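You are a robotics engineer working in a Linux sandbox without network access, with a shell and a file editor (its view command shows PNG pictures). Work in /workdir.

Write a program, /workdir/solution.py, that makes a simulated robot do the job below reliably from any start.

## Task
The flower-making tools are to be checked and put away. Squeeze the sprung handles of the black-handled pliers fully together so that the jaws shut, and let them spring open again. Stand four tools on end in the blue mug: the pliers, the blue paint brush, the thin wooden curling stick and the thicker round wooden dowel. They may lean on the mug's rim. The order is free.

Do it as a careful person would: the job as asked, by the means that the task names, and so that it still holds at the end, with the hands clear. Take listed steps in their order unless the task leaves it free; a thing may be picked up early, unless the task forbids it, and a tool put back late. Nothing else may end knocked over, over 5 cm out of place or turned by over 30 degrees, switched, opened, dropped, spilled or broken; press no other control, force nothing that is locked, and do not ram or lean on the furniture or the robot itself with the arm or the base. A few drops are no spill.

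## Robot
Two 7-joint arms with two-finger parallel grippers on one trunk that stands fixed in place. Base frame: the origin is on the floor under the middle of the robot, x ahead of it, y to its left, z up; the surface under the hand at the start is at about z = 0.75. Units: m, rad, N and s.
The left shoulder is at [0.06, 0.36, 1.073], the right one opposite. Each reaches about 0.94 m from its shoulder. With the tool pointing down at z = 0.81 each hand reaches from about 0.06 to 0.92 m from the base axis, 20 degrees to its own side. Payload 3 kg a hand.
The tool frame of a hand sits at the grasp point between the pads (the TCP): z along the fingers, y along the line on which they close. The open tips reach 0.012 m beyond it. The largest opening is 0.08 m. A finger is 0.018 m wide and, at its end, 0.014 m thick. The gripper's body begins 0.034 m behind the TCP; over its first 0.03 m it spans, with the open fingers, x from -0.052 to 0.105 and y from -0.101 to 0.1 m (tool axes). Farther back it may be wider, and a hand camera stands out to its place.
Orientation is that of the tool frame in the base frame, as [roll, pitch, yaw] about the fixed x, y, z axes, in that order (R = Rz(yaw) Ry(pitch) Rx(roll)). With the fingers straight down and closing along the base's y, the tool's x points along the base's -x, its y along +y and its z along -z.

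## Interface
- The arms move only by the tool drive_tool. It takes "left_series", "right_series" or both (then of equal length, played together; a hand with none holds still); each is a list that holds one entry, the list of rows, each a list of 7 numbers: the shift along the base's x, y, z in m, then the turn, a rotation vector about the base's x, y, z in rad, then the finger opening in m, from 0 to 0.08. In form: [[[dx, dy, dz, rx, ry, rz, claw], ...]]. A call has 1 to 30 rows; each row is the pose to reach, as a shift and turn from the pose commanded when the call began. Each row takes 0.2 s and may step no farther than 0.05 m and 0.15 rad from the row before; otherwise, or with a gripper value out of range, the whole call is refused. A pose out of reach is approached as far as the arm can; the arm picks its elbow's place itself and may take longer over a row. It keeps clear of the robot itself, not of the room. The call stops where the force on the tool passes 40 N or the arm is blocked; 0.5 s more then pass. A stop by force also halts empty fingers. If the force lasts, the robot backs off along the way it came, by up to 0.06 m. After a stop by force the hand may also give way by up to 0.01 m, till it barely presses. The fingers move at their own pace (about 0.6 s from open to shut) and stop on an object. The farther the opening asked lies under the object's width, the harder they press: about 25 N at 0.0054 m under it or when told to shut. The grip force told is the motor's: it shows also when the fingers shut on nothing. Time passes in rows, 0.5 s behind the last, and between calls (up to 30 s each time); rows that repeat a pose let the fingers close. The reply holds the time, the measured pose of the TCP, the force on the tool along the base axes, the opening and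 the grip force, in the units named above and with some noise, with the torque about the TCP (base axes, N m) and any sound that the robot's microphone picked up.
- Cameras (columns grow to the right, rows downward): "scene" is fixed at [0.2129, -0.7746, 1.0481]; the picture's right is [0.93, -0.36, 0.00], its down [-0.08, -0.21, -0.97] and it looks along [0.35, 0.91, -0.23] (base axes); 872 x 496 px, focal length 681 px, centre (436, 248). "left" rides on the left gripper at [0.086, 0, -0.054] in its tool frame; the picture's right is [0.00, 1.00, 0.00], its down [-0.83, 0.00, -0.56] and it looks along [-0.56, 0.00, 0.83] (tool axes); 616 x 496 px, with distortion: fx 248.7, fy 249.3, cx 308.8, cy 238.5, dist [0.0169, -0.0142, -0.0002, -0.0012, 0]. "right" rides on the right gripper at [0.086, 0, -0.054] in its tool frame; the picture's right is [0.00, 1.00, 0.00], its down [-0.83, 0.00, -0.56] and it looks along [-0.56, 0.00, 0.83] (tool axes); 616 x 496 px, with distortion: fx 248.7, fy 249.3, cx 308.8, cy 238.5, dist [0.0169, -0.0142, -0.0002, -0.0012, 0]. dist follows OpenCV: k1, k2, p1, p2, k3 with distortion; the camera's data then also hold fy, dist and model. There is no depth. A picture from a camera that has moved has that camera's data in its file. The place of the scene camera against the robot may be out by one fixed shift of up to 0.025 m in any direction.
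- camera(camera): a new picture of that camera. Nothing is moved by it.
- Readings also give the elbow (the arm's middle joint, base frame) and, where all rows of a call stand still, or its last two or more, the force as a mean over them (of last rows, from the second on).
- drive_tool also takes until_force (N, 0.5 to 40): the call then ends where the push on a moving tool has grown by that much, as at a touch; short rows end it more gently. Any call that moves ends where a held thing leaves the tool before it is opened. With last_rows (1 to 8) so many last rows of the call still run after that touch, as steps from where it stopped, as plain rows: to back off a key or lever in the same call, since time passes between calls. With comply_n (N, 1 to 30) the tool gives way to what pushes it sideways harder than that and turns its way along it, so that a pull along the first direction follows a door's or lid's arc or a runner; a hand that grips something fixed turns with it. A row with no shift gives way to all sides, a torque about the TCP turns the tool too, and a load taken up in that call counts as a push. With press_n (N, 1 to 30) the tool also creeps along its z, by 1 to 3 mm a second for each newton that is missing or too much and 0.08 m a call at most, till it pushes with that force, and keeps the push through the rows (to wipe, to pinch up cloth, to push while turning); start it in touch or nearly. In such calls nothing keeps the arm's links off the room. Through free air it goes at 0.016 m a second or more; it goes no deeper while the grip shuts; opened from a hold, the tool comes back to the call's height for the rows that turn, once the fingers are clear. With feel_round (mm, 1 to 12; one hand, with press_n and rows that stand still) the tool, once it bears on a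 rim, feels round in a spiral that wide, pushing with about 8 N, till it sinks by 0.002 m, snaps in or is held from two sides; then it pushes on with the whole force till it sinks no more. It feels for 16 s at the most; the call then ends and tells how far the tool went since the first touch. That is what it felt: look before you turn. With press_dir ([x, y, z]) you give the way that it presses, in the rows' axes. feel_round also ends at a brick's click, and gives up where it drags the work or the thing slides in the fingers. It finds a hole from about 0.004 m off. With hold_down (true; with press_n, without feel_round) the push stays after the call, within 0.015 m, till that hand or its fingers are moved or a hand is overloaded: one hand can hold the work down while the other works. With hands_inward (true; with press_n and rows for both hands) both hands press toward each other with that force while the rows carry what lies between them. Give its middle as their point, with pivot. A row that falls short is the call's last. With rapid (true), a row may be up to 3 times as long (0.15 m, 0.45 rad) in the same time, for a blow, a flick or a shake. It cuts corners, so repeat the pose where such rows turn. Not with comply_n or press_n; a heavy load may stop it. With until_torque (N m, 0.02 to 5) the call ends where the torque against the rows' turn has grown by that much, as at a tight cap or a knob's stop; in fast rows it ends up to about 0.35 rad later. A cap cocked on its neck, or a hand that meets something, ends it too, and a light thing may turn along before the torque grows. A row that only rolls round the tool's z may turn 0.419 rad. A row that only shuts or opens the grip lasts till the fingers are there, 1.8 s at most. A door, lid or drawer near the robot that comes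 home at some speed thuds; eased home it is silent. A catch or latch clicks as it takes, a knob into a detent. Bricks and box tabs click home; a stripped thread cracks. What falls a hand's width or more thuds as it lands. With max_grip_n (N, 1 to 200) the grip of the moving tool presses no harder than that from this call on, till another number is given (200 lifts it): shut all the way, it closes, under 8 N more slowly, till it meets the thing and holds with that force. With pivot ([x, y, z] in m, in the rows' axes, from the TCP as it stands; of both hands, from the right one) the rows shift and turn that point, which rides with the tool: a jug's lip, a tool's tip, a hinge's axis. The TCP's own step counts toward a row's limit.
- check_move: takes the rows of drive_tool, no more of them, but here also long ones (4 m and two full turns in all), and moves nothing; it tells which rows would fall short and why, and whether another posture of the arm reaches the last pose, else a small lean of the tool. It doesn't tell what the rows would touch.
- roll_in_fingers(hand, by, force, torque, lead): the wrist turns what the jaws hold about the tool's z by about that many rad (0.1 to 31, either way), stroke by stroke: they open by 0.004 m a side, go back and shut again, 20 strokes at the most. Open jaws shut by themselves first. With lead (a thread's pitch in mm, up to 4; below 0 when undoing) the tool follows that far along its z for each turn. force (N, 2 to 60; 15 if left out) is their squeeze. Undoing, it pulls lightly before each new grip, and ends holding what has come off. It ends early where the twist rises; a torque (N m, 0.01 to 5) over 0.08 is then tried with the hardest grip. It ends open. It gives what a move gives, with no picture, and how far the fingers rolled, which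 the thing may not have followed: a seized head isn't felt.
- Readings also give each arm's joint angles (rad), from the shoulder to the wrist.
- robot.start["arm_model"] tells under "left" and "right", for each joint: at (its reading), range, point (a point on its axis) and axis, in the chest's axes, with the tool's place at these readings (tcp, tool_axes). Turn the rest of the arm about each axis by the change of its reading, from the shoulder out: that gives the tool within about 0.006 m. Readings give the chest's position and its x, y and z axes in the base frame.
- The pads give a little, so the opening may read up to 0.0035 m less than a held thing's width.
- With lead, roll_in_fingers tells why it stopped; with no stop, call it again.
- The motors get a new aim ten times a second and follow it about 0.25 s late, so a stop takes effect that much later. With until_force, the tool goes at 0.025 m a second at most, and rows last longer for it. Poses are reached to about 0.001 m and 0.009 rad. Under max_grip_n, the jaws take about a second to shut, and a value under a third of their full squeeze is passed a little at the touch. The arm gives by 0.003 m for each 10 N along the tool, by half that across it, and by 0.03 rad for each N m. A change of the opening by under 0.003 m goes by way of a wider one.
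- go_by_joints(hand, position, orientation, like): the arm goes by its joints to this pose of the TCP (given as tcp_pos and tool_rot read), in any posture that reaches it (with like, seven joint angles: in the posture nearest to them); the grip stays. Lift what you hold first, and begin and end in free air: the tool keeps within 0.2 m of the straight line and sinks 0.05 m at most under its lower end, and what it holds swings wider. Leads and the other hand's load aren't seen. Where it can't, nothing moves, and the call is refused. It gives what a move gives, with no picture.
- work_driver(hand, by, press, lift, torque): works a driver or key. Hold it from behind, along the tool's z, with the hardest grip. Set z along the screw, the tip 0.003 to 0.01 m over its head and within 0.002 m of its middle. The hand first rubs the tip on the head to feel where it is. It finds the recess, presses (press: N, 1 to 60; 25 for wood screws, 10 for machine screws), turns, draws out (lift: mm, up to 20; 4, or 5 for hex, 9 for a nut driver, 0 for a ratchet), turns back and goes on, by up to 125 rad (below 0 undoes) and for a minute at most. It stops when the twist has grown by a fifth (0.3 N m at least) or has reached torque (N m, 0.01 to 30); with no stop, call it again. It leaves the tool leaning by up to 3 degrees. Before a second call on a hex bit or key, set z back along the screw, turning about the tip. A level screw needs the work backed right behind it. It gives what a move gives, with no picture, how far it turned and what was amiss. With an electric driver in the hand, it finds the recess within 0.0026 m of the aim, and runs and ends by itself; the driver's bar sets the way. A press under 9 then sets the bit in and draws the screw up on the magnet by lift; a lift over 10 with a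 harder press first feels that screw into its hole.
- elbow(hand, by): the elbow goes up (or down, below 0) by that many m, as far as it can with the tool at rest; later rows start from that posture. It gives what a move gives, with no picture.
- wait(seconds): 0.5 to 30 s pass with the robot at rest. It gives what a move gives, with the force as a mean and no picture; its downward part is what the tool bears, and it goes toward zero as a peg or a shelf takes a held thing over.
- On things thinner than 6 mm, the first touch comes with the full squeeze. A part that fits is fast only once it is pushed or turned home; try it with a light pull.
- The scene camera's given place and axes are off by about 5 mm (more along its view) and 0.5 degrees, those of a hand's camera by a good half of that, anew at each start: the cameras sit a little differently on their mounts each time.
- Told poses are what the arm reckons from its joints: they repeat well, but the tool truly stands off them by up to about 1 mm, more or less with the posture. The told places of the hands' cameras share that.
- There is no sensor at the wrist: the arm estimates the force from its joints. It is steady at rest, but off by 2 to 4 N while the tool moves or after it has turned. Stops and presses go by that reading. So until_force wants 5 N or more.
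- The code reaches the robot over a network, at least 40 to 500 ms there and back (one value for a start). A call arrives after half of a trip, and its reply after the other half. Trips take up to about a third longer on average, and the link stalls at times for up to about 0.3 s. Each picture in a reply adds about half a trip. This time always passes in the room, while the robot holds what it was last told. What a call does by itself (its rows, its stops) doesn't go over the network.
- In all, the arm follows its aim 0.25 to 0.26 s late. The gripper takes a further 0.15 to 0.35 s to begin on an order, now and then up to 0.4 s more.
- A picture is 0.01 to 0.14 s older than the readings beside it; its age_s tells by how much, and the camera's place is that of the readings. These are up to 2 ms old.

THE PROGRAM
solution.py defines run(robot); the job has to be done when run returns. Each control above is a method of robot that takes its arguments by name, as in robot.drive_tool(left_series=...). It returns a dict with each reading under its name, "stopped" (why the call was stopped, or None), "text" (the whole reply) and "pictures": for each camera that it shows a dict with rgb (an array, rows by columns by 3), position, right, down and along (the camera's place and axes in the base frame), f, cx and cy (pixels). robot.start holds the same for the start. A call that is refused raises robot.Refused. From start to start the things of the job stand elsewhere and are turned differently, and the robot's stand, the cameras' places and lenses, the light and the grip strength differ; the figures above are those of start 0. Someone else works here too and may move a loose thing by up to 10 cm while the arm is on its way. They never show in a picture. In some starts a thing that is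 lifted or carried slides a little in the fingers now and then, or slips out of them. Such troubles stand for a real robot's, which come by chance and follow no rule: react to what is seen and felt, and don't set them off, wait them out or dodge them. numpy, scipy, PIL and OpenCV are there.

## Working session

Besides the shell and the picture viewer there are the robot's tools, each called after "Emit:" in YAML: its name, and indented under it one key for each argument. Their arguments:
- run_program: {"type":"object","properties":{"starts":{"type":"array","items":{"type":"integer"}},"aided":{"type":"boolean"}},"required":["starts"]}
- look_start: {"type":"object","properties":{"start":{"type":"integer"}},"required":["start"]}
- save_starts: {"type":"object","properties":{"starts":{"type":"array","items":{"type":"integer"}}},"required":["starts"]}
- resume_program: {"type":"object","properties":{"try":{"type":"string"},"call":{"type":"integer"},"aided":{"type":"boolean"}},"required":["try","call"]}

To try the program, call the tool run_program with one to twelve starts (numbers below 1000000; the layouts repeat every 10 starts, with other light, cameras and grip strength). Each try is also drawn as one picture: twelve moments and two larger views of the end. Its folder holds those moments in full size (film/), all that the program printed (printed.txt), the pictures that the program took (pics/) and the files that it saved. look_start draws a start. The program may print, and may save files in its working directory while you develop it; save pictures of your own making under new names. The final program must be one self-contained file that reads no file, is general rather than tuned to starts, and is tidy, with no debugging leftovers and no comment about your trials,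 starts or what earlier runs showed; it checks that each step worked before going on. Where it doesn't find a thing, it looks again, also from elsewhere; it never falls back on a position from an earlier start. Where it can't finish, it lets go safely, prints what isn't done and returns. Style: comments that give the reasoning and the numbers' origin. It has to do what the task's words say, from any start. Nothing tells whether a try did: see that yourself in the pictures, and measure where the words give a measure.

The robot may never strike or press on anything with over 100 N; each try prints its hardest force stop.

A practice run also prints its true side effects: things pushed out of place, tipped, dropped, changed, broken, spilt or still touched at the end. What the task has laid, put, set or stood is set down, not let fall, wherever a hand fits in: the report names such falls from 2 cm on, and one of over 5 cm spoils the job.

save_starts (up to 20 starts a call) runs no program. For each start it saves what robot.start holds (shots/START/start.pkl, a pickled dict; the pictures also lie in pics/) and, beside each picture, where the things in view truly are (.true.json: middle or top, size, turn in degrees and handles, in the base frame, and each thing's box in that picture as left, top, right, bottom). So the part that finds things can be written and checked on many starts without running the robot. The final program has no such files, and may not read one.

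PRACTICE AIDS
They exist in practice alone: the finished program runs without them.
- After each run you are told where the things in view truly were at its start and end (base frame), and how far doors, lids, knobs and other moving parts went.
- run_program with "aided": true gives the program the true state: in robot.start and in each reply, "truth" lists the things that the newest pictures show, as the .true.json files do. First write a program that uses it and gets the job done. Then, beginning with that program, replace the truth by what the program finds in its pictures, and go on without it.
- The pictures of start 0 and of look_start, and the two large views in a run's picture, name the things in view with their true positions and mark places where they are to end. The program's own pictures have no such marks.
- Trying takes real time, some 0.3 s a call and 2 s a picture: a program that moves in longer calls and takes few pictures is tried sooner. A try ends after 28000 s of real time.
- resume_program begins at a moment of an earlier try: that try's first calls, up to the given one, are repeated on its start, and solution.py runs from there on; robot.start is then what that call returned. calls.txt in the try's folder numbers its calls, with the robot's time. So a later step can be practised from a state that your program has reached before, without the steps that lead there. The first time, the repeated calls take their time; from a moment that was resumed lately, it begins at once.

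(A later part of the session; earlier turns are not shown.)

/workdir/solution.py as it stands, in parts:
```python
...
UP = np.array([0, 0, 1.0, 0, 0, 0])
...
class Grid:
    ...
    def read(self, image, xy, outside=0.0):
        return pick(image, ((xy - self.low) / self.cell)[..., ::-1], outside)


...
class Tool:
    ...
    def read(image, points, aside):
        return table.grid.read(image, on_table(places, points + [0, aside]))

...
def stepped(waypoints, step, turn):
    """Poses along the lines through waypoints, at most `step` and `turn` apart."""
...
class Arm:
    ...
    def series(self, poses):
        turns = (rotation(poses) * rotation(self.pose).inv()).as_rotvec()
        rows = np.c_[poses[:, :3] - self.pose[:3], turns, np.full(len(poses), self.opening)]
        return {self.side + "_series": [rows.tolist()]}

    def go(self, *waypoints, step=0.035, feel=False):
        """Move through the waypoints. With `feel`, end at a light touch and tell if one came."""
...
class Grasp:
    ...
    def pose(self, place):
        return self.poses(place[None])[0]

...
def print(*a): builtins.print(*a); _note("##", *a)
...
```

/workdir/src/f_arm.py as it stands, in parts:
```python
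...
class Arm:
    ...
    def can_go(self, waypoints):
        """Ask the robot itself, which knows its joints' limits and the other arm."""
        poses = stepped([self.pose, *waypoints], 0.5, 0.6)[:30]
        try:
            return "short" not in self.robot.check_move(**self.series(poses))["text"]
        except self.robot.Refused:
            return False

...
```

Emit:
run_program:
  starts: [4,5,6,7,8,9,10,11,12,13]
  aided: true

```text
start 4: the program ran to its end; ended at 418 s after 264 calls; force stops 0; side effects: none; picture: runs/010_start4/film.png
truly, at the start (base frame, m): pliers handle middle [0.549, 0.025, 0.754], turned to -0.0 degrees (shut 0.0, open 14.0); black-handled pliers middle [0.564, 0.003, 0.755], turned -122.0 degrees; spare mug top [0.566, -0.128, 0.757], turned 4.0 degrees; blue paint brush middle [0.625, 0.276, 0.754], turned -128.0 degrees; wooden curling stick middle [0.626, 0.493, 0.754], turned 8.0 degrees; long wooden dowel middle [0.595, -0.36, 0.755], turned -144.0 degrees; blue mug middle [0.584, -0.127, 0.797], turned 4.0 degrees; glue nozzle cap middle [0.825, -0.266, 0.862], turned -105.0 degrees; masking tape middle [0.75, 0.18, 0.762], turned -180.0 degrees; black wax crayon middle [0.749, -0.075, 0.757], turned 13.0 degrees; number 3 glue bottle middle [0.825, -0.266, 0.796], turned -105.0 degrees; grey backing card middle [0.74, 0.35, 0.75], turned 174.0 degrees; pale pink crepe paper scrap middle [0.795, -0.155, 0.751], its own corners [[0.823, -0.148, 0.75], [0.788, -0.13, 0.75], [0.762, -0.163, 0.75], [0.807, -0.179, 0.75]], 100% lying open; lilac crepe paper swatch middle [0.804, -0.199, 0.75], its own corners [[0.838, -0.181, 0.75], [0.776, -0.18, 0.75], [0.773, -0.214, 0.75], [0.829, -0.223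, 0.75]], 100% lying open; purple pastel pan middle [0.83, -0.088, 0.756], turned -180.0 degrees; pale pink crepe paper scrap middle [0.781, 0.004, 0.752], its own corners [[0.801, 0.028, 0.752], [0.779, 0.048, 0.754], [0.755, -0.026, 0.75], [0.793, -0.032, 0.751]], 100% lying open
truly, at the end (base frame, m): pliers handle middle [0.579, -0.109, 0.83], turned to -0.0 degrees (shut 0.0, open 14.0); black-handled pliers middle [0.585, -0.132, 0.819], turned 179.0 degrees; spare mug top [0.566, -0.128, 0.757], turned 4.0 degrees; blue paint brush middle [0.576, -0.149, 0.823], turned -16.0 degrees; wooden curling stick middle [0.552, -0.146, 0.839], turned -105.0 degrees; long wooden dowel middle [0.56, -0.1, 0.839], turned -86.0 degrees; crimper crank middle [0.559, -0.765, 0.893], turned to 0.0 degrees (shut 0.0, open 360.0); blue bottle vase middle [0.73, -0.5, 0.823], turned -180.0 degrees; kraft card strip middle [0.69, -0.73, 0.75], turned -174.0 degrees; cream colour test card middle [0.75, 0.62, 0.75], turned -176.0 degrees
truly, parts that move: pliers handle turns from 0 (shut) to 14 (open) degrees: -0 at the start, -0 to 14 on the way, -0 at the end; crimper crank turns from 0 (shut) to 360 (open) degrees: 0 at the start, 0 to 0 on the way, 0 at the end; crimper rear roller turns from 0 (shut) to 360 (open) degrees: 0 at the start, 0 to 0 on the way, 0 at the end; die press lever turns from 0 (shut) to 52 (open) degrees: -0 at the start, -0 to -0 on the way, -0 at the end
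Putting away the pliers.
Putting away the paint brush.
Putting away the wooden stick or dowel.
Putting away the wooden stick or dowel.
Trouble: no upright blue mug is to be seen.
All four tools stand in the mug.

start 5: the program ran to its end; ended at 275 s after 176 calls; force stops 0; side effects: none; picture: runs/010_start5/film.png
truly, at the start (base frame, m): pliers handle middle [0.531, 0.041, 0.754], turned to -0.0 degrees (shut 0.0, open 14.0); black-handled pliers middle [0.558, 0.042, 0.755], turned -65.0 degrees; spare mug top [0.454, -0.218, 0.757], turned 104.0 degrees; blue paint brush middle [0.609, 0.203, 0.754], turned -64.0 degrees; wooden curling stick middle [0.584, 0.507, 0.754], turned 115.0 degrees; long wooden dowel middle [0.77, -0.354, 0.755], turned 161.0 degrees; blue mug middle [0.45, -0.201, 0.797], turned 104.0 degrees; glue nozzle cap middle [0.825, -0.217, 0.862], turned -105.0 degrees; masking tape middle [0.75, 0.23, 0.762], turned 180.0 degrees; number 3 glue bottle middle [0.825, -0.217, 0.796], turned -105.0 degrees; black wax crayon middle [0.749, -0.026, 0.757], turned 13.0 degrees; blue bottle vase middle [0.73, -0.45, 0.823], turned 180.0 degrees; lilac crepe paper swatch middle [0.804, -0.15, 0.75], its own corners [[0.837, -0.131, 0.75], [0.776, -0.131, 0.75], [0.773, -0.164, 0.75], [0.829, -0.173, 0.75]], 100% lying open; pale pink crepe paper scrap middle [0.795, -0.105, 0.751], its own corners [[0.823, -0.098, 0.75], [0.788, -0.081, 0.75], [0.762, -0.114, 0.75], [0.807, -0.129, 0.75]], 100% lying open; grey backing card middle [0.74, 0.4, 0.75], turned 174.0 degrees; plywood table sign middle [0.863, 0.118, 0.835], turned 83.0 degrees
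truly, at the end (base frame, m): pliers handle middle [0.473, -0.22, 0.827], turned to -0.0 degrees (shut 0.0, open 14.0); black-handled pliers middle [0.451, -0.229, 0.816], turned 110.0 degrees; spare mug top [0.454, -0.218, 0.757], turned 104.0 degrees; blue paint brush middle [0.44, -0.226, 0.819], turned -102.0 degrees; wooden curling stick middle [0.456, -0.24, 0.837], turned 49.0 degrees; long wooden dowel middle [0.45, -0.195, 0.833], turned 141.0 degrees; crimper crank middle [0.559, -0.715, 0.893], turned to 0.0 degrees (shut 0.0, open 360.0); kraft card strip middle [0.69, -0.68, 0.75], turned -174.0 degrees; blue bottle vase middle [0.73, -0.45, 0.823], turned 180.0 degrees
truly, parts that move: pliers handle turns from 0 (shut) to 14 (open) degrees: -0 at the start, -0 to 14 on the way, -0 at the end; crimper crank turns from 0 (shut) to 360 (open) degrees: 0 at the start, 0 to 0 on the way, 0 at the end; crimper rear roller turns from 0 (shut) to 360 (open) degrees: 0 at the start, 0 to 0 on the way, 0 at the end
Putting away the pliers.
Putting away the paint brush.
Putting away the wooden stick or dowel.
Putting away the wooden stick or dowel.
All four tools stand in the mug.

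start 6: the program ran to its end; ended at 346 s after 204 calls; force stops 0; side effects: none; picture: runs/010_start6/film.png
truly, at the start (base frame, m): pliers handle middle [0.597, 0.229, 0.754], turned to -0.0 degrees (shut 0.0, open 14.0); black-handled pliers middle [0.602, 0.203, 0.755], turned -145.0 degrees; spare mug top [0.617, 0.076, 0.757], turned -94.0 degrees; blue paint brush middle [0.487, -0.019, 0.754], turned 42.0 degrees; wooden curling stick middle [0.415, 0.269, 0.754], turned -95.0 degrees; long wooden dowel middle [0.641, -0.359, 0.755], turned 105.0 degrees; blue mug middle [0.616, 0.058, 0.797], turned -94.0 degrees; black wax crayon middle [0.749, -0.025, 0.757], turned 13.0 degrees; glue nozzle cap middle [0.825, -0.216, 0.862], turned -105.0 degrees; grey backing card middle [0.74, 0.4, 0.75], turned 174.0 degrees; pale pink crepe paper scrap middle [0.795, -0.105, 0.751], its own corners [[0.823, -0.098, 0.75], [0.788, -0.08, 0.75], [0.762, -0.113, 0.75], [0.807, -0.129, 0.75]], 100% lying open; number 3 glue bottle middle [0.825, -0.216, 0.796], turned -105.0 degrees; lilac crepe paper swatch middle [0.804, -0.149, 0.75], its own corners [[0.838, -0.131, 0.75], [0.776, -0.13, 0.75], [0.773, -0.164, 0.75], [0.829, -0.173, 0.75]], 100% lying open; purple pastel pan middle [0.83, -0.038, 0.756], turned -180.0 degrees; masking tape middle [0.75, 0.23, 0.762], turned -180.0 degrees; pale pink crepe paper scrap middle [0.781, 0.054, 0.752], its own corners [[0.801, 0.078, 0.752], [0.779, 0.098, 0.754], [0.755, 0.024, 0.75], [0.793, 0.018, 0.751]], 100% lying open
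truly, at the end (base frame, m): pliers handle middle [0.632, 0.066, 0.826], turned to 0.9 degrees (shut 0.0, open 14.0); black-handled pliers middle [0.609, 0.07, 0.815], turned 84.0 degrees; spare mug top [0.617, 0.076, 0.757], turned -93.0 degrees; blue paint brush middle [0.633, 0.078, 0.818], turned -36.0 degrees; wooden curling stick middle [0.589, 0.066, 0.837], turned -97.0 degrees; long wooden dowel middle [0.615, 0.078, 0.841], turned -41.0 degrees; crimper crank middle [0.559, -0.715, 0.893], turned to 0.0 degrees (shut 0.0, open 360.0); kraft card strip middle [0.69, -0.68, 0.75], turned -174.0 degrees; blue bottle vase middle [0.73, -0.45, 0.823], turned -180.0 degrees
truly, parts that move: pliers handle turns from 0 (shut) to 14 (open) degrees: -0 at the start, -0 to 14 on the way, 0.9 at the end; crimper crank turns from 0 (shut) to 360 (open) degrees: 0 at the start, 0 to 0 on the way, 0 at the end; crimper rear roller turns from 0 (shut) to 360 (open) degrees: 0 at the start, 0 to 0 on the way, 0 at the end
Putting away the pliers.
Putting away the paint brush.
Putting away the wooden stick or dowel.
Putting away the wooden stick or dowel.
All four tools stand in the mug.

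start 7: the program ran to its end; ended at 413 s after 254 calls; force stops 0; side effects: none; picture: runs/010_start7/film.png
truly, at the start (base frame, m): pliers handle middle [0.539, 0.157, 0.754], turned to -0.0 degrees (shut 0.0, open 14.0); black-handled pliers middle [0.532, 0.131, 0.755], turned -171.0 degrees; spare mug top [0.425, -0.212, 0.757], turned -54.0 degrees; blue paint brush middle [0.568, 0.256, 0.754], turned 113.0 degrees; wooden curling stick middle [0.518, 0.407, 0.754], turned 128.0 degrees; long wooden dowel middle [0.487, -0.117, 0.755], turned 176.0 degrees; blue mug middle [0.435, -0.227, 0.797], turned -54.0 degrees; black wax crayon middle [0.699, -0.026, 0.757], turned 13.0 degrees; grey backing card middle [0.69, 0.4, 0.75], turned 174.0 degrees; masking tape middle [0.7, 0.23, 0.762], turned 180.0 degrees; glue nozzle cap middle [0.775, -0.217, 0.862], turned -105.0 degrees; pale pink crepe paper scrap middle [0.745, -0.105, 0.751], its own corners [[0.773, -0.098, 0.75], [0.738, -0.081, 0.75], [0.712, -0.114, 0.75], [0.757, -0.129, 0.75]], 100% lying open; pale pink crepe paper scrap middle [0.731, 0.054, 0.752], its own corners [[0.751, 0.077, 0.752], [0.729, 0.098, 0.754], [0.705, 0.024, 0.75], [0.743, 0.017, 0.751]], 100% lying open; lilac crepe paper swatch middle [0.754, -0.15, 0.75], its own corners [[0.787, -0.131, 0.75], [0.726, -0.131, 0.75], [0.723, -0.164, 0.75], [0.779, -0.173, 0.75]], 100% lying open; purple pastel pan middle [0.78, -0.038, 0.756], turned 180.0 degrees; number 3 glue bottle middle [0.775, -0.217, 0.796], turned -105.0 degrees
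truly, at the end (base frame, m): pliers handle middle [0.434, -0.231, 0.829], turned to 0.8 degrees (shut 0.0, open 14.0); black-handled pliers middle [0.414, -0.219, 0.816], turned 51.0 degrees; spare mug top [0.425, -0.212, 0.757], turned -54.0 degrees; blue paint brush middle [0.439, -0.218, 0.819], turned -65.0 degrees; wooden curling stick middle [0.403, -0.213, 0.838], turned 63.0 degrees; long wooden dowel middle [0.417, -0.187, 0.837], turned -84.0 degrees; crimper crank middle [0.509, -0.715, 0.893], turned to 0.0 degrees (shut 0.0, open 360.0); kraft card strip middle [0.64, -0.68, 0.75], turned -174.0 degrees; blue bottle vase middle [0.68, -0.45, 0.823], turned 180.0 degrees; cream colour test card middle [0.7, 0.67, 0.75], turned -176.0 degrees
truly, parts that move: pliers handle turns from 0 (shut) to 14 (open) degrees: -0 at the start, -0 to 14 on the way, 0.8 at the end; crimper crank turns from 0 (shut) to 360 (open) degrees: 0 at the start, 0 to 0 on the way, 0 at the end; crimper rear roller turns from 0 (shut) to 360 (open) degrees: 0 at the start, 0 to 0 on the way, 0 at the end; die press lever turns from 0 (shut) to 52 (open) degrees: -0 at the start, -0 to -0 on the way, -0 at the end
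Putting away the pliers.
Putting away the paint brush.
Putting away the wooden stick or dowel.
Putting away the wooden stick or dowel.
All four tools stand in the mug.

start 8: the program ran to its end; ended at 430 s after 268 calls; force stops 1, the hardest at 40 N; side effects: none; picture: runs/010_start8/film.png
truly, at the start (base frame, m): pliers handle middle [0.566, -0.185, 0.754], turned to -0.0 degrees (shut 0.0, open 14.0); black-handled pliers middle [0.539, -0.185, 0.755], turned 113.0 degrees; spare mug top [0.696, -0.036, 0.757], turned 27.0 degrees; blue paint brush middle [0.639, 0.131, 0.754], turned -95.0 degrees; wooden curling stick middle [0.539, 0.242, 0.754], turned 131.0 degrees; long wooden dowel middle [0.706, -0.303, 0.755], turned -163.0 degrees; glue nozzle cap middle [0.875, -0.316, 0.862], turned -105.0 degrees; blue mug middle [0.712, -0.028, 0.797], turned 27.0 degrees; masking tape middle [0.8, 0.13, 0.762], turned -180.0 degrees; number 3 glue bottle middle [0.875, -0.316, 0.796], turned -105.0 degrees; grey backing card middle [0.79, 0.3, 0.75], turned 174.0 degrees; black wax crayon middle [0.799, -0.125, 0.757], turned 13.0 degrees; lilac crepe paper swatch middle [0.854, -0.249, 0.75], its own corners [[0.888, -0.231, 0.75], [0.826, -0.23, 0.75], [0.823, -0.264, 0.75], [0.879, -0.273, 0.75]], 100% lying open; pale pink crepe paper scrap middle [0.845, -0.205, 0.751], its own corners [[0.873, -0.198, 0.75], [0.838, -0.18, 0.75], [0.812, -0.213, 0.75], [0.857, -0.229, 0.75]], 100% lying open; blue bottle vase middle [0.78, -0.55, 0.823], turned -180.0 degrees; purple pastel pan middle [0.88, -0.138, 0.756], turned -180.0 degrees
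truly, at the end (base frame, m): pliers handle middle [0.715, -0.034, 0.826], turned to -0.0 degrees (shut 0.0, open 14.0); black-handled pliers middle [0.693, -0.045, 0.815], turned 113.0 degrees; spare mug top [0.696, -0.036, 0.757], turned 27.0 degrees; blue paint brush middle [0.705, -0.024, 0.818], turned 10.0 degrees; wooden curling stick middle [0.72, -0.052, 0.837], turned -25.0 degrees; long wooden dowel middle [0.686, -0.017, 0.831], turned 88.0 degrees; crimper crank middle [0.609, -0.815, 0.893], turned to 0.0 degrees (shut 0.0, open 360.0); blue bottle vase middle [0.78, -0.55, 0.823], turned -180.0 degrees
truly, parts that move: pliers handle turns from 0 (shut) to 14 (open) degrees: -0 at the start, -0 to 14 on the way, -0 at the end; crimper crank turns from 0 (shut) to 360 (open) degrees: 0 at the start, 0 to 0 on the way, 0 at the end; crimper rear roller turns from 0 (shut) to 360 (open) degrees: 0 at the start, 0 to 0 on the way, 0 at the end
Putting away the pliers.
Putting away the paint brush.
Trouble: no hand can take it where it lies.
Putting away the paint brush.
Trouble: no hand can take it where it lies.
Putting away the paint brush.
Trouble: no hand can take it where it lies.
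Putting away the paint brush.
Trouble: no hand can take it where it lies.
Putting away the paint brush.
Putting away the wooden stick or dowel.
Putting away the wooden stick or dowel.
All four tools stand in the mug.

start 9: the program ran to its end; ended at 344 s after 193 calls; force stops 0; side effects: none; picture: runs/010_start9/film.png
truly, at the start (base frame, m): pliers handle middle [0.52, -0.126, 0.754], turned to -0.0 degrees (shut 0.0, open 14.0); black-handled pliers middle [0.523, -0.152, 0.755], turned -149.0 degrees; spare mug top [0.676, 0.002, 0.757], turned 107.0 degrees; blue paint brush middle [0.477, 0.17, 0.754], turned -115.0 degrees; wooden curling stick middle [0.647, 0.495, 0.754], turned -22.0 degrees; long wooden dowel middle [0.864, -0.4, 0.755], turned 101.0 degrees; grey backing card middle [0.79, 0.35, 0.75], turned 174.0 degrees; masking tape middle [0.8, 0.18, 0.762], turned 180.0 degrees; blue mug middle [0.671, 0.019, 0.797], turned 107.0 degrees; glue nozzle cap middle [0.875, -0.267, 0.862], turned -105.0 degrees; number 3 glue bottle middle [0.875, -0.267, 0.796], turned -105.0 degrees; black wax crayon middle [0.799, -0.076, 0.757], turned 13.0 degrees; black crepe paper piece middle [0.895, 0.156, 0.751], its own corners [[0.922, 0.168, 0.755], [0.882, 0.179, 0.751], [0.869, 0.147, 0.755], [0.906, 0.132, 0.751]], 100% lying open; glue nozzle cap middle [0.98, 0.222, 0.862], turned 172.0 degrees; pale pink crepe paper scrap middle [0.865, 0.088, 0.753], its own corners [[0.888, 0.096, 0.75], [0.857, 0.121, 0.753], [0.843, 0.079, 0.762], [0.872, 0.056, 0.75]], 100% lying open; plywood table sign middle [0.913, 0.068, 0.835], turned 83.0 degrees
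truly, at the end (base frame, m): pliers handle middle [0.691, -0.013, 0.829], turned to -0.0 degrees (shut 0.0, open 14.0); black-handled pliers middle [0.667, -0.01, 0.817], turned 79.0 degrees; spare mug top [0.676, 0.002, 0.757], turned 107.0 degrees; blue paint brush middle [0.679, -0.003, 0.82], turned -69.0 degrees; wooden curling stick middle [0.658, -0.007, 0.837], turned -88.0 degrees; long wooden dowel middle [0.7, -0.004, 0.834], turned -38.0 degrees; crimper crank middle [0.609, -0.765, 0.893], turned to 0.0 degrees (shut 0.0, open 360.0); blue bottle vase middle [0.78, -0.5, 0.823], turned 180.0 degrees
truly, parts that move: pliers handle turns from 0 (shut) to 14 (open) degrees: -0 at the start, -0 to 14 on the way, -0 at the end; crimper crank turns from 0 (shut) to 360 (open) degrees: 0 at the start, 0 to 0 on the way, 0 at the end; crimper rear roller turns from 0 (shut) to 360 (open) degrees: 0 at the start, 0 to 0 on the way, 0 at the end
Putting away the pliers.
Putting away the paint brush.
Putting away the wooden stick or dowel.
Putting away the wooden stick or dowel.
All four tools stand in the mug.

start 10: the program ran to its end; ended at 291 s after 195 calls; force stops 0; side effects: none; picture: runs/010_start10/film.png
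truly, at the start (base frame, m): pliers handle middle [0.611, 0.247, 0.754], turned to -0.0 degrees (shut 0.0, open 14.0); black-handled pliers middle [0.59, 0.263, 0.755], turned 76.0 degrees; spare mug top [0.634, -0.104, 0.757], turned -100.0 degrees; blue paint brush middle [0.458, 0.16, 0.754], turned -109.0 degrees; wooden curling stick middle [0.477, 0.458, 0.754], turned 111.0 degrees; long wooden dowel middle [0.587, -0.306, 0.755], turned -1.0 degrees; blue mug middle [0.631, -0.122, 0.797], turned -100.0 degrees; black wax crayon middle [0.749, -0.075, 0.757], turned 13.0 degrees; glue nozzle cap middle [0.825, -0.266, 0.862], turned -105.0 degrees; pale pink crepe paper scrap middle [0.795, -0.155, 0.751], its own corners [[0.823, -0.148, 0.75], [0.788, -0.13, 0.75], [0.762, -0.163, 0.75], [0.807, -0.179, 0.75]], 100% lying open; pale pink crepe paper scrap middle [0.781, 0.004, 0.752], its own corners [[0.801, 0.028, 0.752], [0.779, 0.048, 0.754], [0.755, -0.026, 0.75], [0.793, -0.032, 0.751]], 100% lying open; lilac crepe paper swatch middle [0.804, -0.199, 0.75], its own corners [[0.838, -0.181, 0.75], [0.776, -0.18, 0.75], [0.773, -0.214, 0.75], [0.829, -0.223, 0.75]], 100% lying open; purple pastel pan middle [0.83, -0.088, 0.756], turned -180.0 degrees; number 3 glue bottle middle [0.825, -0.266, 0.796], turned -105.0 degrees; plywood table sign middle [0.863, 0.068, 0.835], turned 83.0 degrees; pale pink crepe paper scrap middle [0.815, 0.088, 0.753], its own corners [[0.838, 0.096, 0.75], [0.807, 0.121, 0.753], [0.793, 0.079, 0.762], [0.822, 0.056, 0.75]], 100% lying open
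truly, at the end (base frame, m): pliers handle middle [0.651, -0.116, 0.829], turned to -0.0 degrees (shut 0.0, open 14.0); black-handled pliers middle [0.627, -0.117, 0.817], turned 84.0 degrees; spare mug top [0.634, -0.104, 0.757], turned -100.0 degrees; blue paint brush middle [0.637, -0.109, 0.821], turned -78.0 degrees; wooden curling stick middle [0.645, -0.084, 0.829], turned -160.0 degrees; long wooden dowel middle [0.633, -0.083, 0.831], turned -113.0 degrees; crimper crank middle [0.559, -0.765, 0.893], turned to 0.0 degrees (shut 0.0, open 360.0); blue bottle vase middle [0.73, -0.5, 0.823], turned -180.0 degrees; kraft card strip middle [0.69, -0.73, 0.75], turned -174.0 degrees; cream colour test card middle [0.75, 0.62, 0.75], turned -176.0 degrees
truly, parts that move: pliers handle turns from 0 (shut) to 14 (open) degrees: -0 at the start, -0 to 14 on the way, -0 at the end; crimper crank turns from 0 (shut) to 360 (open) degrees: 0 at the start, 0 to 0 on the way, 0 at the end; crimper rear roller turns from 0 (shut) to 360 (open) degrees: 0 at the start, 0 to 0 on the way, 0 at the end
Putting away the pliers.
Putting away the paint brush.
Putting away the wooden stick or dowel.
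Putting away the wooden stick or dowel.
All four tools stand in the mug.

start 11: the program ran to its end; ended at 358 s after 224 calls; force stops 0; side effects: none; picture: runs/010_start11/film.png
truly, at the start (base frame, m): pliers handle middle [0.639, -0.131, 0.754], turned to -0.0 degrees (shut 0.0, open 14.0); black-handled pliers middle [0.619, -0.114, 0.755], turned 73.0 degrees; spare mug top [0.442, -0.127, 0.757], turned -36.0 degrees; blue paint brush middle [0.581, 0.213, 0.754], turned -17.0 degrees; wooden curling stick middle [0.441, 0.347, 0.754], turned 69.0 degrees; long wooden dowel middle [0.598, -0.527, 0.755], turned 27.0 degrees; blue mug middle [0.457, -0.137, 0.797], turned -36.0 degrees; glue nozzle cap middle [0.825, -0.266, 0.862], turned -105.0 degrees; blue bottle vase middle [0.73, -0.5, 0.823], turned -180.0 degrees; number 3 glue bottle middle [0.825, -0.266, 0.796], turned -105.0 degrees; masking tape middle [0.75, 0.18, 0.762], turned -180.0 degrees; lilac crepe paper swatch middle [0.804, -0.199, 0.75], its own corners [[0.838, -0.181, 0.75], [0.776, -0.18, 0.75], [0.773, -0.214, 0.75], [0.829, -0.223, 0.75]], 100% lying open; pale pink crepe paper scrap middle [0.795, -0.155, 0.751], its own corners [[0.823, -0.148, 0.75], [0.788, -0.13, 0.75], [0.762, -0.163, 0.75], [0.807, -0.179, 0.75]], 100% lying open; black wax crayon middle [0.749, -0.075, 0.757], turned 13.0 degrees; grey backing card middle [0.74, 0.35, 0.75], turned 174.0 degrees; pale pink crepe paper scrap middle [0.781, 0.004, 0.752], its own corners [[0.801, 0.028, 0.752], [0.779, 0.048, 0.754], [0.755, -0.026, 0.75], [0.793, -0.032, 0.751]], 100% lying open
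truly, at the end (base frame, m): pliers handle middle [0.427, -0.121, 0.824], turned to 0.4 degrees (shut 0.0, open 14.0); black-handled pliers middle [0.45, -0.126, 0.813], turned -97.0 degrees; spare mug top [0.442, -0.127, 0.757], turned -36.0 degrees; blue paint brush middle [0.437, -0.146, 0.82], turned -162.0 degrees; wooden curling stick middle [0.422, -0.141, 0.838], turned -96.0 degrees; long wooden dowel middle [0.434, -0.106, 0.832], turned 126.0 degrees; crimper crank middle [0.559, -0.765, 0.893], turned to 0.0 degrees (shut 0.0, open 360.0); crimper rear roller middle [0.573, -0.795, 0.885], turned to 0.0 degrees (shut 0.0, open 360.0); blue bottle vase middle [0.73, -0.5, 0.823], turned -180.0 degrees; kraft card strip middle [0.69, -0.73, 0.75], turned -174.0 degrees; cream colour test card middle [0.75, 0.62, 0.75], turned -176.0 degrees
truly, parts that move: pliers handle turns from 0 (shut) to 14 (open) degrees: -0 at the start, -0 to 14 on the way, 0.4 at the end; crimper crank turns from 0 (shut) to 360 (open) degrees: 0 at the start, 0 to 0 on the way, 0 at the end; crimper rear roller turns from 0 (shut) to 360 (open) degrees: 0 at the start, 0 to 0 on the way, 0 at the end
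Putting away the pliers.
Putting away the paint brush.
Putting away the wooden stick or dowel.
Putting away the wooden stick or dowel.
All four tools stand in the mug.

start 12: the program ran to its end; ended at 345 s after 191 calls; force stops 0; side effects: none; picture: runs/010_start12/film.png
truly, at the start (base frame, m): pliers handle middle [0.517, 0.126, 0.754], turned to -0.0 degrees (shut 0.0, open 14.0); black-handled pliers middle [0.491, 0.129, 0.755], turned 106.0 degrees; spare mug top [0.688, -0.205, 0.757], turned -90.0 degrees; blue paint brush middle [0.521, 0.349, 0.754], turned -174.0 degrees; wooden curling stick middle [0.608, 0.14, 0.754], turned -51.0 degrees; long wooden dowel middle [0.52, -0.435, 0.755], turned 149.0 degrees; blue mug middle [0.688, -0.223, 0.797], turned -90.0 degrees; masking tape middle [0.75, 0.18, 0.762], turned 180.0 degrees; grey backing card middle [0.74, 0.35, 0.75], turned 174.0 degrees; glue nozzle cap middle [0.825, -0.267, 0.862], turned -105.0 degrees; glue nozzle cap middle [0.93, 0.222, 0.862], turned 172.0 degrees; black wax crayon middle [0.749, -0.076, 0.757], turned 13.0 degrees; black crepe paper piece middle [0.845, 0.156, 0.751], its own corners [[0.872, 0.168, 0.755], [0.832, 0.179, 0.751], [0.819, 0.147, 0.755], [0.856, 0.132, 0.751]], 100% lying open; pale pink crepe paper scrap middle [0.815, 0.088, 0.753], its own corners [[0.838, 0.096, 0.75], [0.807, 0.121, 0.753], [0.793, 0.079, 0.762], [0.822, 0.056, 0.75]], 100% lying open; plywood table sign middle [0.863, 0.068, 0.835], turned 83.0 degrees; number 3 glue bottle middle [0.825, -0.267, 0.796], turned -105.0 degrees
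truly, at the end (base frame, m): pliers handle middle [0.676, -0.188, 0.829], turned to -0.0 degrees (shut 0.0, open 14.0); black-handled pliers middle [0.674, -0.212, 0.818], turned -3.0 degrees; spare mug top [0.688, -0.205, 0.757], turned -90.0 degrees; blue paint brush middle [0.715, -0.209, 0.828], turned -2.0 degrees; wooden curling stick middle [0.71, -0.205, 0.839], turned 131.0 degrees; long wooden dowel middle [0.703, -0.221, 0.831], turned 166.0 degrees; crimper crank middle [0.559, -0.765, 0.893], turned to 0.0 degrees (shut 0.0, open 360.0); blue bottle vase middle [0.73, -0.5, 0.823], turned 180.0 degrees; kraft card strip middle [0.69, -0.73, 0.75], turned -174.0 degrees; cream colour test card middle [0.75, 0.62, 0.75], turned -176.0 degrees
truly, parts that move: pliers handle turns from 0 (shut) to 14 (open) degrees: -0 at the start, -0 to 14 on the way, -0 at the end; crimper crank turns from 0 (shut) to 360 (open) degrees: 0 at the start, 0 to 0 on the way, 0 at the end; crimper rear roller turns from 0 (shut) to 360 (open) degrees: 0 at the start, 0 to 0 on the way, 0 at the end
Putting away the pliers.
Putting away the paint brush.
Putting away the wooden stick or dowel.
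Putting away the wooden stick or dowel.
All four tools stand in the mug.

start 13: the program ran to its end; ended at 499 s after 353 calls; force stops 0; side effects: none; picture: runs/010_start13/film.png
truly, at the start (base frame, m): pliers handle middle [0.412, -0.09, 0.754], turned to -0.0 degrees (shut 0.0, open 14.0); black-handled pliers middle [0.388, -0.079, 0.755], turned 88.0 degrees; spare mug top [0.63, -0.344, 0.757], turned -47.0 degrees; blue paint brush middle [0.419, 0.132, 0.754], turned 51.0 degrees; wooden curling stick middle [0.467, 0.305, 0.754], turned -7.0 degrees; long wooden dowel middle [0.494, -0.417, 0.755], turned 43.0 degrees; blue mug middle [0.642, -0.357, 0.797], turned -47.0 degrees; glue nozzle cap middle [0.775, -0.316, 0.862], turned -105.0 degrees; masking tape middle [0.7, 0.13, 0.762], turned -180.0 degrees; number 3 glue bottle middle [0.775, -0.316, 0.796], turned -105.0 degrees; lilac crepe paper swatch middle [0.754, -0.249, 0.75], its own corners [[0.788, -0.231, 0.75], [0.726, -0.23, 0.75], [0.723, -0.264, 0.75], [0.779, -0.273, 0.75]], 100% lying open; pale pink crepe paper scrap middle [0.745, -0.205, 0.751], its own corners [[0.773, -0.198, 0.75], [0.738, -0.18, 0.75], [0.712, -0.213, 0.75], [0.757, -0.229, 0.75]], 100% lying open; black wax crayon middle [0.699, -0.125, 0.757], turned 13.0 degrees; grey backing card middle [0.69, 0.3, 0.75], turned 174.0 degrees; blue bottle vase middle [0.68, -0.55, 0.823], turned -180.0 degrees; plywood table sign middle [0.813, 0.018, 0.835], turned 83.0 degrees
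truly, at the end (base frame, m): pliers handle middle [0.653, -0.345, 0.83], turned to -0.0 degrees (shut 0.0, open 14.0); black-handled pliers middle [0.637, -0.363, 0.819], turned 149.0 degrees; spare mug top [0.63, -0.344, 0.757], turned -47.0 degrees; blue paint brush middle [0.632, -0.322, 0.824], turned 74.0 degrees; wooden curling stick middle [0.64, -0.33, 0.826], turned -126.0 degrees; long wooden dowel middle [0.626, -0.323, 0.836], turned -114.0 degrees; crimper crank middle [0.509, -0.815, 0.893], turned to 0.0 degrees (shut 0.0, open 360.0); crimper rear roller middle [0.523, -0.845, 0.885], turned to 0.0 degrees (shut 0.0, open 360.0); blue bottle vase middle [0.68, -0.55, 0.823], turned -180.0 degrees; rubber stamp middle [0.68, 0.73, 0.787], turned -180.0 degrees; cream colour test card middle [0.7, 0.57, 0.75], turned -176.0 degrees; kraft card strip middle [0.64, -0.78, 0.75], turned -174.0 degrees; blue mug middle [0.642, -0.357, 0.797], turned -47.0 degrees; white card flower centre middle [0.74, 0.66, 0.75], turned -180.0 degrees
truly, parts that move: pliers handle turns from 0 (shut) to 14 (open) degrees: -0 at the start, -0 to 14 on the way, -0 at the end; crimper crank turns from 0 (shut) to 360 (open) degrees: 0 at the start, 0 to 0 on the way, 0 at the end; crimper rear roller turns from 0 (shut) to 360 (open) degrees: 0 at the start, 0 to 0 on the way, 0 at the end; die press lever turns from 0 (shut) to 52 (open) degrees: -0 at the start, -0 to -0 on the way, -0 at the end
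Putting away the pliers.
Putting away the paint brush.
Putting away the wooden stick or dowel.
Putting away the wooden stick or dowel.
Trouble: no upright blue mug is to be seen.
All four tools stand in the mug.
```

```bash
cd /workdir; cat > tr.sh <<'E'
#!/bin/bash
# tr.sh RUN FROM TO : compact trace
awk -v a=$2 -v b=$3 '{ if ($1 ~ /^[0-9]+$/) n=$1; if (n>=a && n<=b) print }' /workdir/runs/$1/trace.txt | grep -v sweep | sed -E 's/array//g; s/ +/ /g; s/<(put_away|take|stand_in_mug|look|g)\b//g; s/([0-9]+\.[0-9]{2})[0-9]{6,}/\1/g; s/stopped in row ([0-9]+) \([a-z]+ hand\): /STOP \1 /; s/the force on the tool changed by as much as was asked/touch/; s/; the commanded pose is now the measured one//' | cut -c1-${4:-230}
E
chmod +x tr.sh; grep -n "40 N\|passed\|blocked\|short" runs/010_start*/trace.txt | grep -v can_go | cut -c1-330; grep -c "can_go.*short" runs/010_start*/trace.txt; grep -h "lower_into_mug (" runs/010_start*/trace.txt | sed -E "s/.*\((True|False).*\((.*)\)\)/\1 \2/" | tr '\n' ';'; echo; for s in 4 5 6 7 8 9 10 11 12 13; do echo -n "$s: "; grep "free_spots" runs/010_start$s/trace.txt | sed -E 's/.*\), //' | tr '\n' ' '; echo; done
```

```text
runs/010_start8/trace.txt:306:247 go<touch_table<take<put_away right t=389.3 [0.665, -0.3165, 0.7646] [-163.   20.    0.] F [0.0, -0.8, -2.3] gap 0.0238 0.1 q [-0.2  0.7  0.2  2.2 -0.2 -0.  -3.2] stopped in row 7 (right hand): the force on the tool passed its limit at 40 N (the readings are from after the stop); the commanded po
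runs/010_start10/trace.txt:20
runs/010_start11/trace.txt:4
runs/010_start12/trace.txt:9
runs/010_start13/trace.txt:1
runs/010_start4/trace.txt:0
runs/010_start5/trace.txt:0
runs/010_start6/trace.txt:0
runs/010_start7/trace.txt:6
runs/010_start8/trace.txt:1
runs/010_start9/trace.txt:0
True 0.0005;True -0.0008;True -0.0035;True 0.005;True -0.0007;True -0.0008;False 0.1647;True 0.0;True -0.0019;True 0.0006;True 0.004;True 0.0022;True -0.0021;True 0.0006;True -0.0031;False 0.1642;True 0.0019;False 0.1796;True 0.0016;True 0.001;True 0.0023;True 0.002;True -0.0043;True -0.0008;True -0.0019;True 0.0001;True 0.0021;True -0.0008;True -0.002;True -0.0022;False 0.187;True 0.0007;True -0.0002;True 0.0016;True 0.0024;False 0.1872;True -0.0033;True 0.0006;True -0.0021;True -0.0025;True 0.0;True 0.0;True -0.0026;True -0.0029;True -0.0039;
4: [91, 0, 0]) [104, 255, 9]) [82, 277, 277]) [81, 211, 463]) 
5: [91, 0, 12]) [80, 322, 87]) [76, 327, 128]) [84, 317, 456]) 
6: [84, 0, 0]) [97, 361, 0]) [60, 371, 139]) [43, 318, 681]) 
7: [70, 0, 36]) [79, 325, 0]) [86, 323, 242]) [33, 285, 493]) 
8: [86, 0, 0]) [98, 353, 37]) [77, 339, 90]) [64, 306, 499]) 
9: [75, 0, 0]) [62, 317, 0]) [37, 327, 192]) [52, 334, 487]) 
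10: [82, 0, 19]) [76, 254, 6]) [86, 253, 217]) [70, 236, 527]) 
11: [80, 0, 0]) [89, 179, 0]) [56, 336, 310]) [80, 314, 397]) 
12: [69, 0, 67]) [97, 109, 210]) [92, 129, 581]) [93, 62, 626]) 
13: [75, 0, 52]) [83, 123, 42]) [80, 2, 456]) [71, 83, 557]) 
```

```bash
cd /workdir && ./tr.sh 010_start8 66 85; echo ...; ./tr.sh 010_start8 240 252; grep -B4 "lower_into_mug (False" runs/010_start*/trace.txt | sed -E 's/runs.010_start//; s/.trace.txt//; s/array//g; s/ +/ /g; s/<(put_away|take|stand_in_mug|look|g)\b//g; s/ q \[.*\] / /; s/the force on the tool changed.*//' | cut -c1-170
```

```text
66 go_to_rest<rest right t=103.5 [0.4498, -0.6006, 1.0797] [-0. -0. 0.] F [-0.7, -1.8, -1.0] gap 0.0798 0.1 q [-0. -0.3 -0.5 2.3 -0.2 1.1 -0.4] 
## Putting away the paint brush.
## Trouble: no hand can take it where it lies.
...
240 go_to_rest<rest right t=374.0 [0.4495, -0.6001, 1.0799] [ 0. -0. 0.] F [0.0, 0.6, -1.8] gap 0.08 0.1 q [ 0. -0.3 -0.5 2.3 -0.2 1.1 -0.4] 
## Putting away the wooden stick or dowel.
241 can_go<choose_grasp<hover_over right every row is in reach
 > choose_grasp ('right', -0.047, False, 20, 0, None, ([ 0.703 , -0.3069, 6.5843]))
242 go<travel<hover_over right t=380.3 [0.6079, -0.3899, 0.896] [148. 15. 0.] F [-2.5, -0.2, -0.9] gap 0.08 0.0 q [ 0.2 0.2 -0.3 2.4 -0.2 0.3 -2.4] 
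243 go<travel<hover_over right t=382.9 [0.6611, -0.3201, 0.8346] [-163. 20. -0.] F [-2.1, -0.2, 0.4] gap 0.08 0.1 q [-0.2 0.5 0.3 2.2 -0.1 0.1 -3.3] 
244 picture<find_again<hover_over right
 > find_lying [(([ 0.7084, -0.3036, 3.4427]), 0.83)]
245 go<touch_table right t=385.3 [0.6659, -0.3172, 0.7885] [-163. 20. 0.] F [-1.2, 1.1, -0.6] gap 0.0238 0.0 q [-0.2 0.6 0.2 2.2 -0.2 0. -3.2] 
246 go<touch_table right t=387.3 [0.6652, -0.3164, 0.7687] [-163. 20. 0.] F [-1.2, -0.4, 0.5] gap 0.0238 0.0 q [-0.2 0.7 0.2 2.2 -0.2 -0. -3.2] 
247 go<touch_table right t=389.3 [0.665, -0.3165, 0.7646] [-163. 20. 0.] F [0.0, -0.8, -2.3] gap 0.0238 0.1 q [-0.2 0.7 0.2 2.2 -0.2 -0. -3.2] STOP 7 the force on the tool passed its limit at 40 N (the readings are from after the 
248 go<touch_table right t=390.1 [0.665, -0.3165, 0.7659] [-163. 20. 0.] F [-0.8, -0.1, -1.9] gap 0.0238 0.1 q [-0.2 0.7 0.2 2.2 -0.2 -0. -3.2] 
249 fingers right t=391.4 [0.665, -0.3165, 0.7659] [-163. 20. 0.] F [-0.4, -1.8, -1.4] gap 0.0086 39.3 q [-0.2 0.7 0.2 2.2 -0.2 -0. -3.2] 
250 can_go<reachable<approach_mug right right hand would fall short: row 8, 9, 10, 11, 12, 13, 14, 15 (row 8: joint 7 at its end (1 is at the shoulder); short by 0.013 m and 1.274 rad; another posture of the arm reaches the last p
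251 can_go<reachable<approach_mug right every row is in reach
252 go<travel<approach_mug right t=397.1 [0.7701, -0.1311, 0.9849] [ 87. -10. 0.] F [1.4, -2.0, -2.8] gap 0.0084 39.1 q [ 0.3 0.7 -0. 1.3 0.2 1.1 -1.3] 
11- > measure (332.7049896893707, ([-0.0435, 42.85 , 0. , 0. ]))
11-145 go<lower_into_mug right t=232.8 [0.4486, -0.1086, 0.9856] [122. -37. 0.] F [10.7, -2.3, 2.5] gap 0.0087 30.9 
11-146 go<lower_into_mug right t=236.0 [0.4489, -0.1116, 0.9566] [121. -37. 0.] F [-1.6, -0.2, 0.7] gap 0.0088 30.9 stopped in row 12 (right hand): 
11-147 go<lower_into_mug right t=238.1 [0.4485, -0.1117, 1.0503] [121. -37. -0.] F [0.6, 1.1, -0.7] gap 0.0087 31.0 
11: > lower_into_mug (False, 'foot over floor', np.float64(0.1647))
--
13-114 picture<lower_into_mug right
13- > measure (284.19000769827136, ([-0.0493, 39.25 , -0.2292, 0.001 ]))
13-115 go<lower_into_mug right t=179.3 [0.6474, -0.3622, 0.9576] [-59. -41. -0.] F [-0.7, 0.3, 0.9] gap 0.0089 19.8 stopped in row 3 (right hand): 
13-116 go<lower_into_mug right t=181.3 [0.6468, -0.3624, 1.0549] [-59. -41. -0.] F [-0.6, -0.2, -0.6] gap 0.0089 19.8 
13: > lower_into_mug (False, 'foot over floor', np.float64(0.1642))
--
13-153 go<lower_into_mug right t=248.6 [0.647, -0.3423, 0.9504] [ 61. -37. 0.] F [-0.1, -0.8, 0.1] gap 0.0063 20.0 
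13-154 picture<lower_into_mug right
13- > measure (90.33247510523174, ([-0.0487, 57.15 , 0.3438, 0.0001]))
13-155 go<lower_into_mug right t=251.9 [0.647, -0.3429, 1.0721] [ 61. -37. -0.] F [-0.5, -0.6, -1.1] gap 0.0063 20.3 
13: > lower_into_mug (False, 'foot over floor', np.float64(0.1796))
--
6-154 picture<lower_into_mug right
6- > measure (219.47524812751433, ([-0.0485, 40.75 , -0.2292, 0. ]))
6-155 go<lower_into_mug right t=275.2 [0.6243, 0.057, 0.9084] [-22. -40. -0.] F [-0.3, -0.6, 1.7] gap 0.0087 29.2 stopped in row 20 (right hand): 
6-156 go<lower_into_mug right t=278.3 [0.624, 0.0566, 1.0773] [-22. -40. -0.] F [0.4, -0.5, -0.9] gap 0.0087 29.1 
6: > lower_into_mug (False, 'foot over floor', np.float64(0.187))
--
7-144 picture<lower_into_mug left
7- > measure (276.16659229561185, ([-0.0485, 41.05 , -0.2292, -0.0009]))
7-145 go<lower_into_mug left t=254.3 [0.4122, -0.2354, 0.9487] [-118. -38. 0.] F [-0.4, 0.4, -0.8] gap 0.0063 21.7 stopped in row 6 (left hand): 
7-146 go<lower_into_mug left t=256.8 [0.4123, -0.2352, 1.0773] [-118. -38. 0.] F [-1.2, 0.8, -2.4] gap 0.0063 20.5 
7: > lower_into_mug (False, 'foot over floor', np.float64(0.1872))
```

```bash
cd /workdir && cat > brief.py <<'E'
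import sys,re,glob
for d in sorted(sum([glob.glob(f'/workdir/runs/{a}') for a in sys.argv[1:]],[]),key=lambda d:(d.split('_start')[0],int(d.split('start')[1]))):
    o=[]
    for l in open(d+'/trace.txt'):
        n=lambda s:[float(x) for x in re.findall(r'-?\d+\.\d*',s)]
        if '> choose_grasp' in l:
            m=re.search(r"\('(\w)\w+', (\S+), (\w)\w+, (\d+), (-?\d+), (None|array\(.*?\)), array\((.*)\)\)",l); p=n(m[7])
            o.append(f"{m[1].upper()}{float(m[2])*1e3:.0f}{'b'*(m[3]=='T')}/{m[4]}{'r'*(m[5]!='0')}{'>' if m[6]!='None' else ''}@{p[0]:.2f},{p[1]:.2f}")
        elif '> measure' in l: v=n(l); o.append(f"{v[2]:.0f}"+('?' if v[0]<100 else ''))
        elif 'lower_into_mug (' in l: o.append('ok' if 'True' in l else 'OUT')
        elif l.startswith('## Put'): o.append('|')
        elif l.startswith('## ') and 'All four' not in l: o.append('['+l[3:60].strip()+']')
        elif 'passed its limit' in l: o.append('FORCE@'+l.split()[0])
    print(d.split('/')[-1],' '.join(o))
E
python3 brief.py '010*'; cat src/[a-f]_*.py > solution.py && cat >> solution.py <<'E'

def run(robot):
    arm = Arm(robot, "right"); arm.opening = 0.024
    p0 = arm.pose.copy()
    for step in (0.001, 0.001, 0.001, 0.0005, 0.0005, 0.002, 0.004):
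        r = robot.drive_tool(**arm.series(stepped([arm.pose, p0 - 0.012 * UP], step, 0.11)), until_force=6); arm.read(r, p0[3])
        print(step, r["right_tcp_pos"], r["right_force"], r["stopped"][:100])
        arm.go(p0)
E
```

```text
010_start4 | L-44/30@0.55,0.01 30 28 29 ok | L-38/40@0.63,0.28 38 39 39 ok | R-47/30@0.60,-0.36 30 33 33 ok | L-47/30@0.62,0.49 34 35 35 ok [Trouble: no upright blue mug is to be seen.]
010_start5 | R-44/30@0.55,0.03 34 35 35 ok | L-38/20@0.61,0.20 19 22 22 ok | L-47/40@0.58,0.51 47 47 46 ok | R-47/30@0.77,-0.36 29 31 31 ok
010_start6 | L-44/20@0.59,0.21 20 21 21 ok | R0/0>@0.48,-0.02 R-38/40@0.50,-0.16 40 41 42 ok | L-47/40@0.41,0.27 41 41 41 ok | R-47/40@0.64,-0.36 40 40 41 OUT 41 40 40 ok
010_start7 | L-44/20@0.52,0.14 20 21 20 ok | L-38/40@0.57,0.25 40 40 39 ok | R-47/40@0.48,-0.12 40 40 39 ok | L-47/40@0.52,0.40 41 41 41 OUT 40 40 39 ok
010_start8 | R-44/30@0.55,-0.18 36 35 35 ok | [Trouble: no hand can take it where it lies.] | [Trouble: no hand can take it where it lies.] | [Trouble: no hand can take it where it lies.] | [Trouble: no hand can take it where it lies.] | L-38/30@0.64,0.13 32 31 32 ok | R-47/20@0.54,0.24 22 23 23 ok | R-47/20@0.70,-0.31 FORCE@247 21 22 22 ok
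010_start9 | L-44/30@0.51,-0.15 30 30 31 ok | L-38/40@0.48,0.17 43 43 43 ok | L-47/30@0.64,0.50 32 34 33 ok | R-47/0r>@0.86,-0.40 R-47/40@0.71,-0.36 40 42 42 ok
010_start10 | L-44/30@0.60,0.26 29 30 30 ok | L-38/40@0.46,0.16 41 41 42 ok | L-47/40@0.48,0.46 41 41 41 ok | R-47/20@0.59,-0.31 20 20 18 ok
010_start11 | R18b/30>@0.63,-0.11 R-44/30@0.59,-0.32 31 30 31 ok | L-38/20@0.58,0.21 19 20 22 ok | R0/0>@0.60,-0.53 R-47/40@0.55,-0.36 40 43 OUT 44 45 45 ok | L-47/40@0.44,0.35 42 42 42 ok
010_start12 | L-44/30@0.50,0.14 29 24 34 ok | L-38/20@0.52,0.35 19 18 19 ok | R-47/20@0.52,-0.44 20 22 23 ok | R-47/30@0.60,0.14 30 28 29 ok
010_start13 | L-44/30@0.40,-0.07 29 29 30? ok | R-38/30@0.42,0.13 33 32 33 ok | R-47/40@0.49,-0.42 39 39 39 OUT 40 40 39 ok | R-47/40@0.47,0.30 43 43 57? OUT 40 42 43 ok [Trouble: no upright blue mug is to be seen.]
```

Emit:
resume_program:
  try: "010_start8"
  call: 246

```text
start 8: the program ran to its end; ended at 411 s after 14 calls; force stops 0; side effects: none; picture: runs/011_start8/film.png
truly, at the start (base frame, m): pliers handle middle [0.566, -0.185, 0.754], turned to -0.0 degrees (shut 0.0, open 14.0); black-handled pliers middle [0.539, -0.185, 0.755], turned 113.0 degrees; spare mug top [0.696, -0.036, 0.757], turned 27.0 degrees; blue paint brush middle [0.639, 0.131, 0.754], turned -95.0 degrees; wooden curling stick middle [0.539, 0.242, 0.754], turned 131.0 degrees; long wooden dowel middle [0.706, -0.303, 0.755], turned -163.0 degrees; glue nozzle cap middle [0.875, -0.316, 0.862], turned -105.0 degrees; blue mug middle [0.712, -0.028, 0.797], turned 27.0 degrees; masking tape middle [0.8, 0.13, 0.762], turned -180.0 degrees; number 3 glue bottle middle [0.875, -0.316, 0.796], turned -105.0 degrees; grey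 backing card middle [0.79, 0.3, 0.75], turned 174.0 degrees; black wax crayon middle [0.799, -0.125, 0.757], turned 13.0 degrees; lilac crepe paper swatch middle [0.854, -0.249, 0.75], its own corners [[0.888, -0.231, 0.75], [0.826, -0.23, 0.75], [0.823, -0.264, 0.75], [0.879, -0.273, 0.75]], 100% lying open; pale pink crepe paper scrap middle [0.845, -0.205, 0.751], its own corners [[0.873, -0.198, 0.75], [0.838, -0.18, 0.75], [0.812, -0.213, 0.75], [0.857, -0.229, 0.75]], 100% lying open; blue bottle vase middle [0.78, -0.55, 0.823], turned -180.0 degrees; purple pastel pan middle [0.88, -0.138, 0.756], turned -180.0 degrees
truly, at the end (base frame, m): pliers handle middle [0.715, -0.035, 0.826], turned to -0.0 degrees (shut 0.0, open 14.0); black-handled pliers middle [0.693, -0.045, 0.815], turned 112.0 degrees; spare mug top [0.696, -0.036, 0.757], turned 27.0 degrees; blue paint brush middle [0.705, -0.024, 0.818], turned 10.0 degrees; wooden curling stick middle [0.718, -0.054, 0.837], turned -32.0 degrees; long wooden dowel middle [0.706, -0.303, 0.755], turned -163.0 degrees; lilac crepe paper swatch middle [0.854, -0.249, 0.75], its own corners [[0.888, -0.231, 0.75], [0.826, -0.23, 0.75], [0.823, -0.264, 0.75], [0.879, -0.273, 0.75]], 100% lying open; number 3 glue bottle middle [0.875, -0.316, 0.796], turned -105.0 degrees; pale pink crepe paper scrap middle [0.845, -0.205, 0.751], its own corners [[0.873, -0.198, 0.75], [0.838, -0.18, 0.75], [0.812, -0.213, 0.75], [0.857, -0.229, 0.75]], 100% lying open; glue nozzle cap middle [0.875, -0.316, 0.862], turned -105.0 degrees; black wax crayon middle [0.799, -0.125, 0.757], turned 13.0 degrees; blue bottle vase middle [0.78, -0.55, 0.823], turned -180.0 degrees; purple pastel pan middle [0.88, -0.138, 0.756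], turned -180.0 degrees; blue mug middle [0.712, -0.028, 0.797], turned 27.0 degrees; warm grey pastel stick middle [0.962, -0.308, 0.778], turned 178.0 degrees; white pastel stick middle [0.963, -0.357, 0.778], turned 179.0 degrees
truly, parts that move: pliers handle turns from 0 (shut) to 14 (open) degrees: -0 at the start, -0 to 14 on the way, -0 at the end; crimper crank turns from 0 (shut) to 360 (open) degrees: 0 at the start, 0 to 0 on the way, 0 at the end
0.001 [0.6651, -0.3165, 0.7649] [0.4, -0.5, -0.9] stopped in row 9 (right hand): the force on the tool changed by as much as was asked; the commanded 
0.001 [0.6658, -0.3161, 0.7647] [0.0, 0.3, 0.5] stopped in row 8 (right hand): the force on the tool changed by as much as was asked; the commanded 
0.001 [0.6651, -0.3162, 0.7649] [-0.8, 0.8, 1.6] stopped in row 7 (right hand): the force on the tool changed by as much as was asked; the commanded 
0.0005 [0.6653, -0.3158, 0.7647] [-0.3, 1.1, -0.4] stopped in row 13 (right hand): the force on the tool changed by as much as was asked; the commanded
0.0005 [0.6653, -0.317, 0.7646] [-4.1, 0.0, 3.7] stopped in row 17 (right hand): the force on the tool changed by as much as was asked; the commanded
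0.002 [0.6652, -0.3169, 0.7647] [0.7, -0.9, 1.3] stopped in row 4 (right hand): the force on the tool changed by as much as was asked; the commanded 
0.004 [0.6654, -0.3155, 0.7647] [-0.2, -0.8, 3.7] stopped in row 3 (right hand): the force on the tool changed by as much as was asked; the commanded
```

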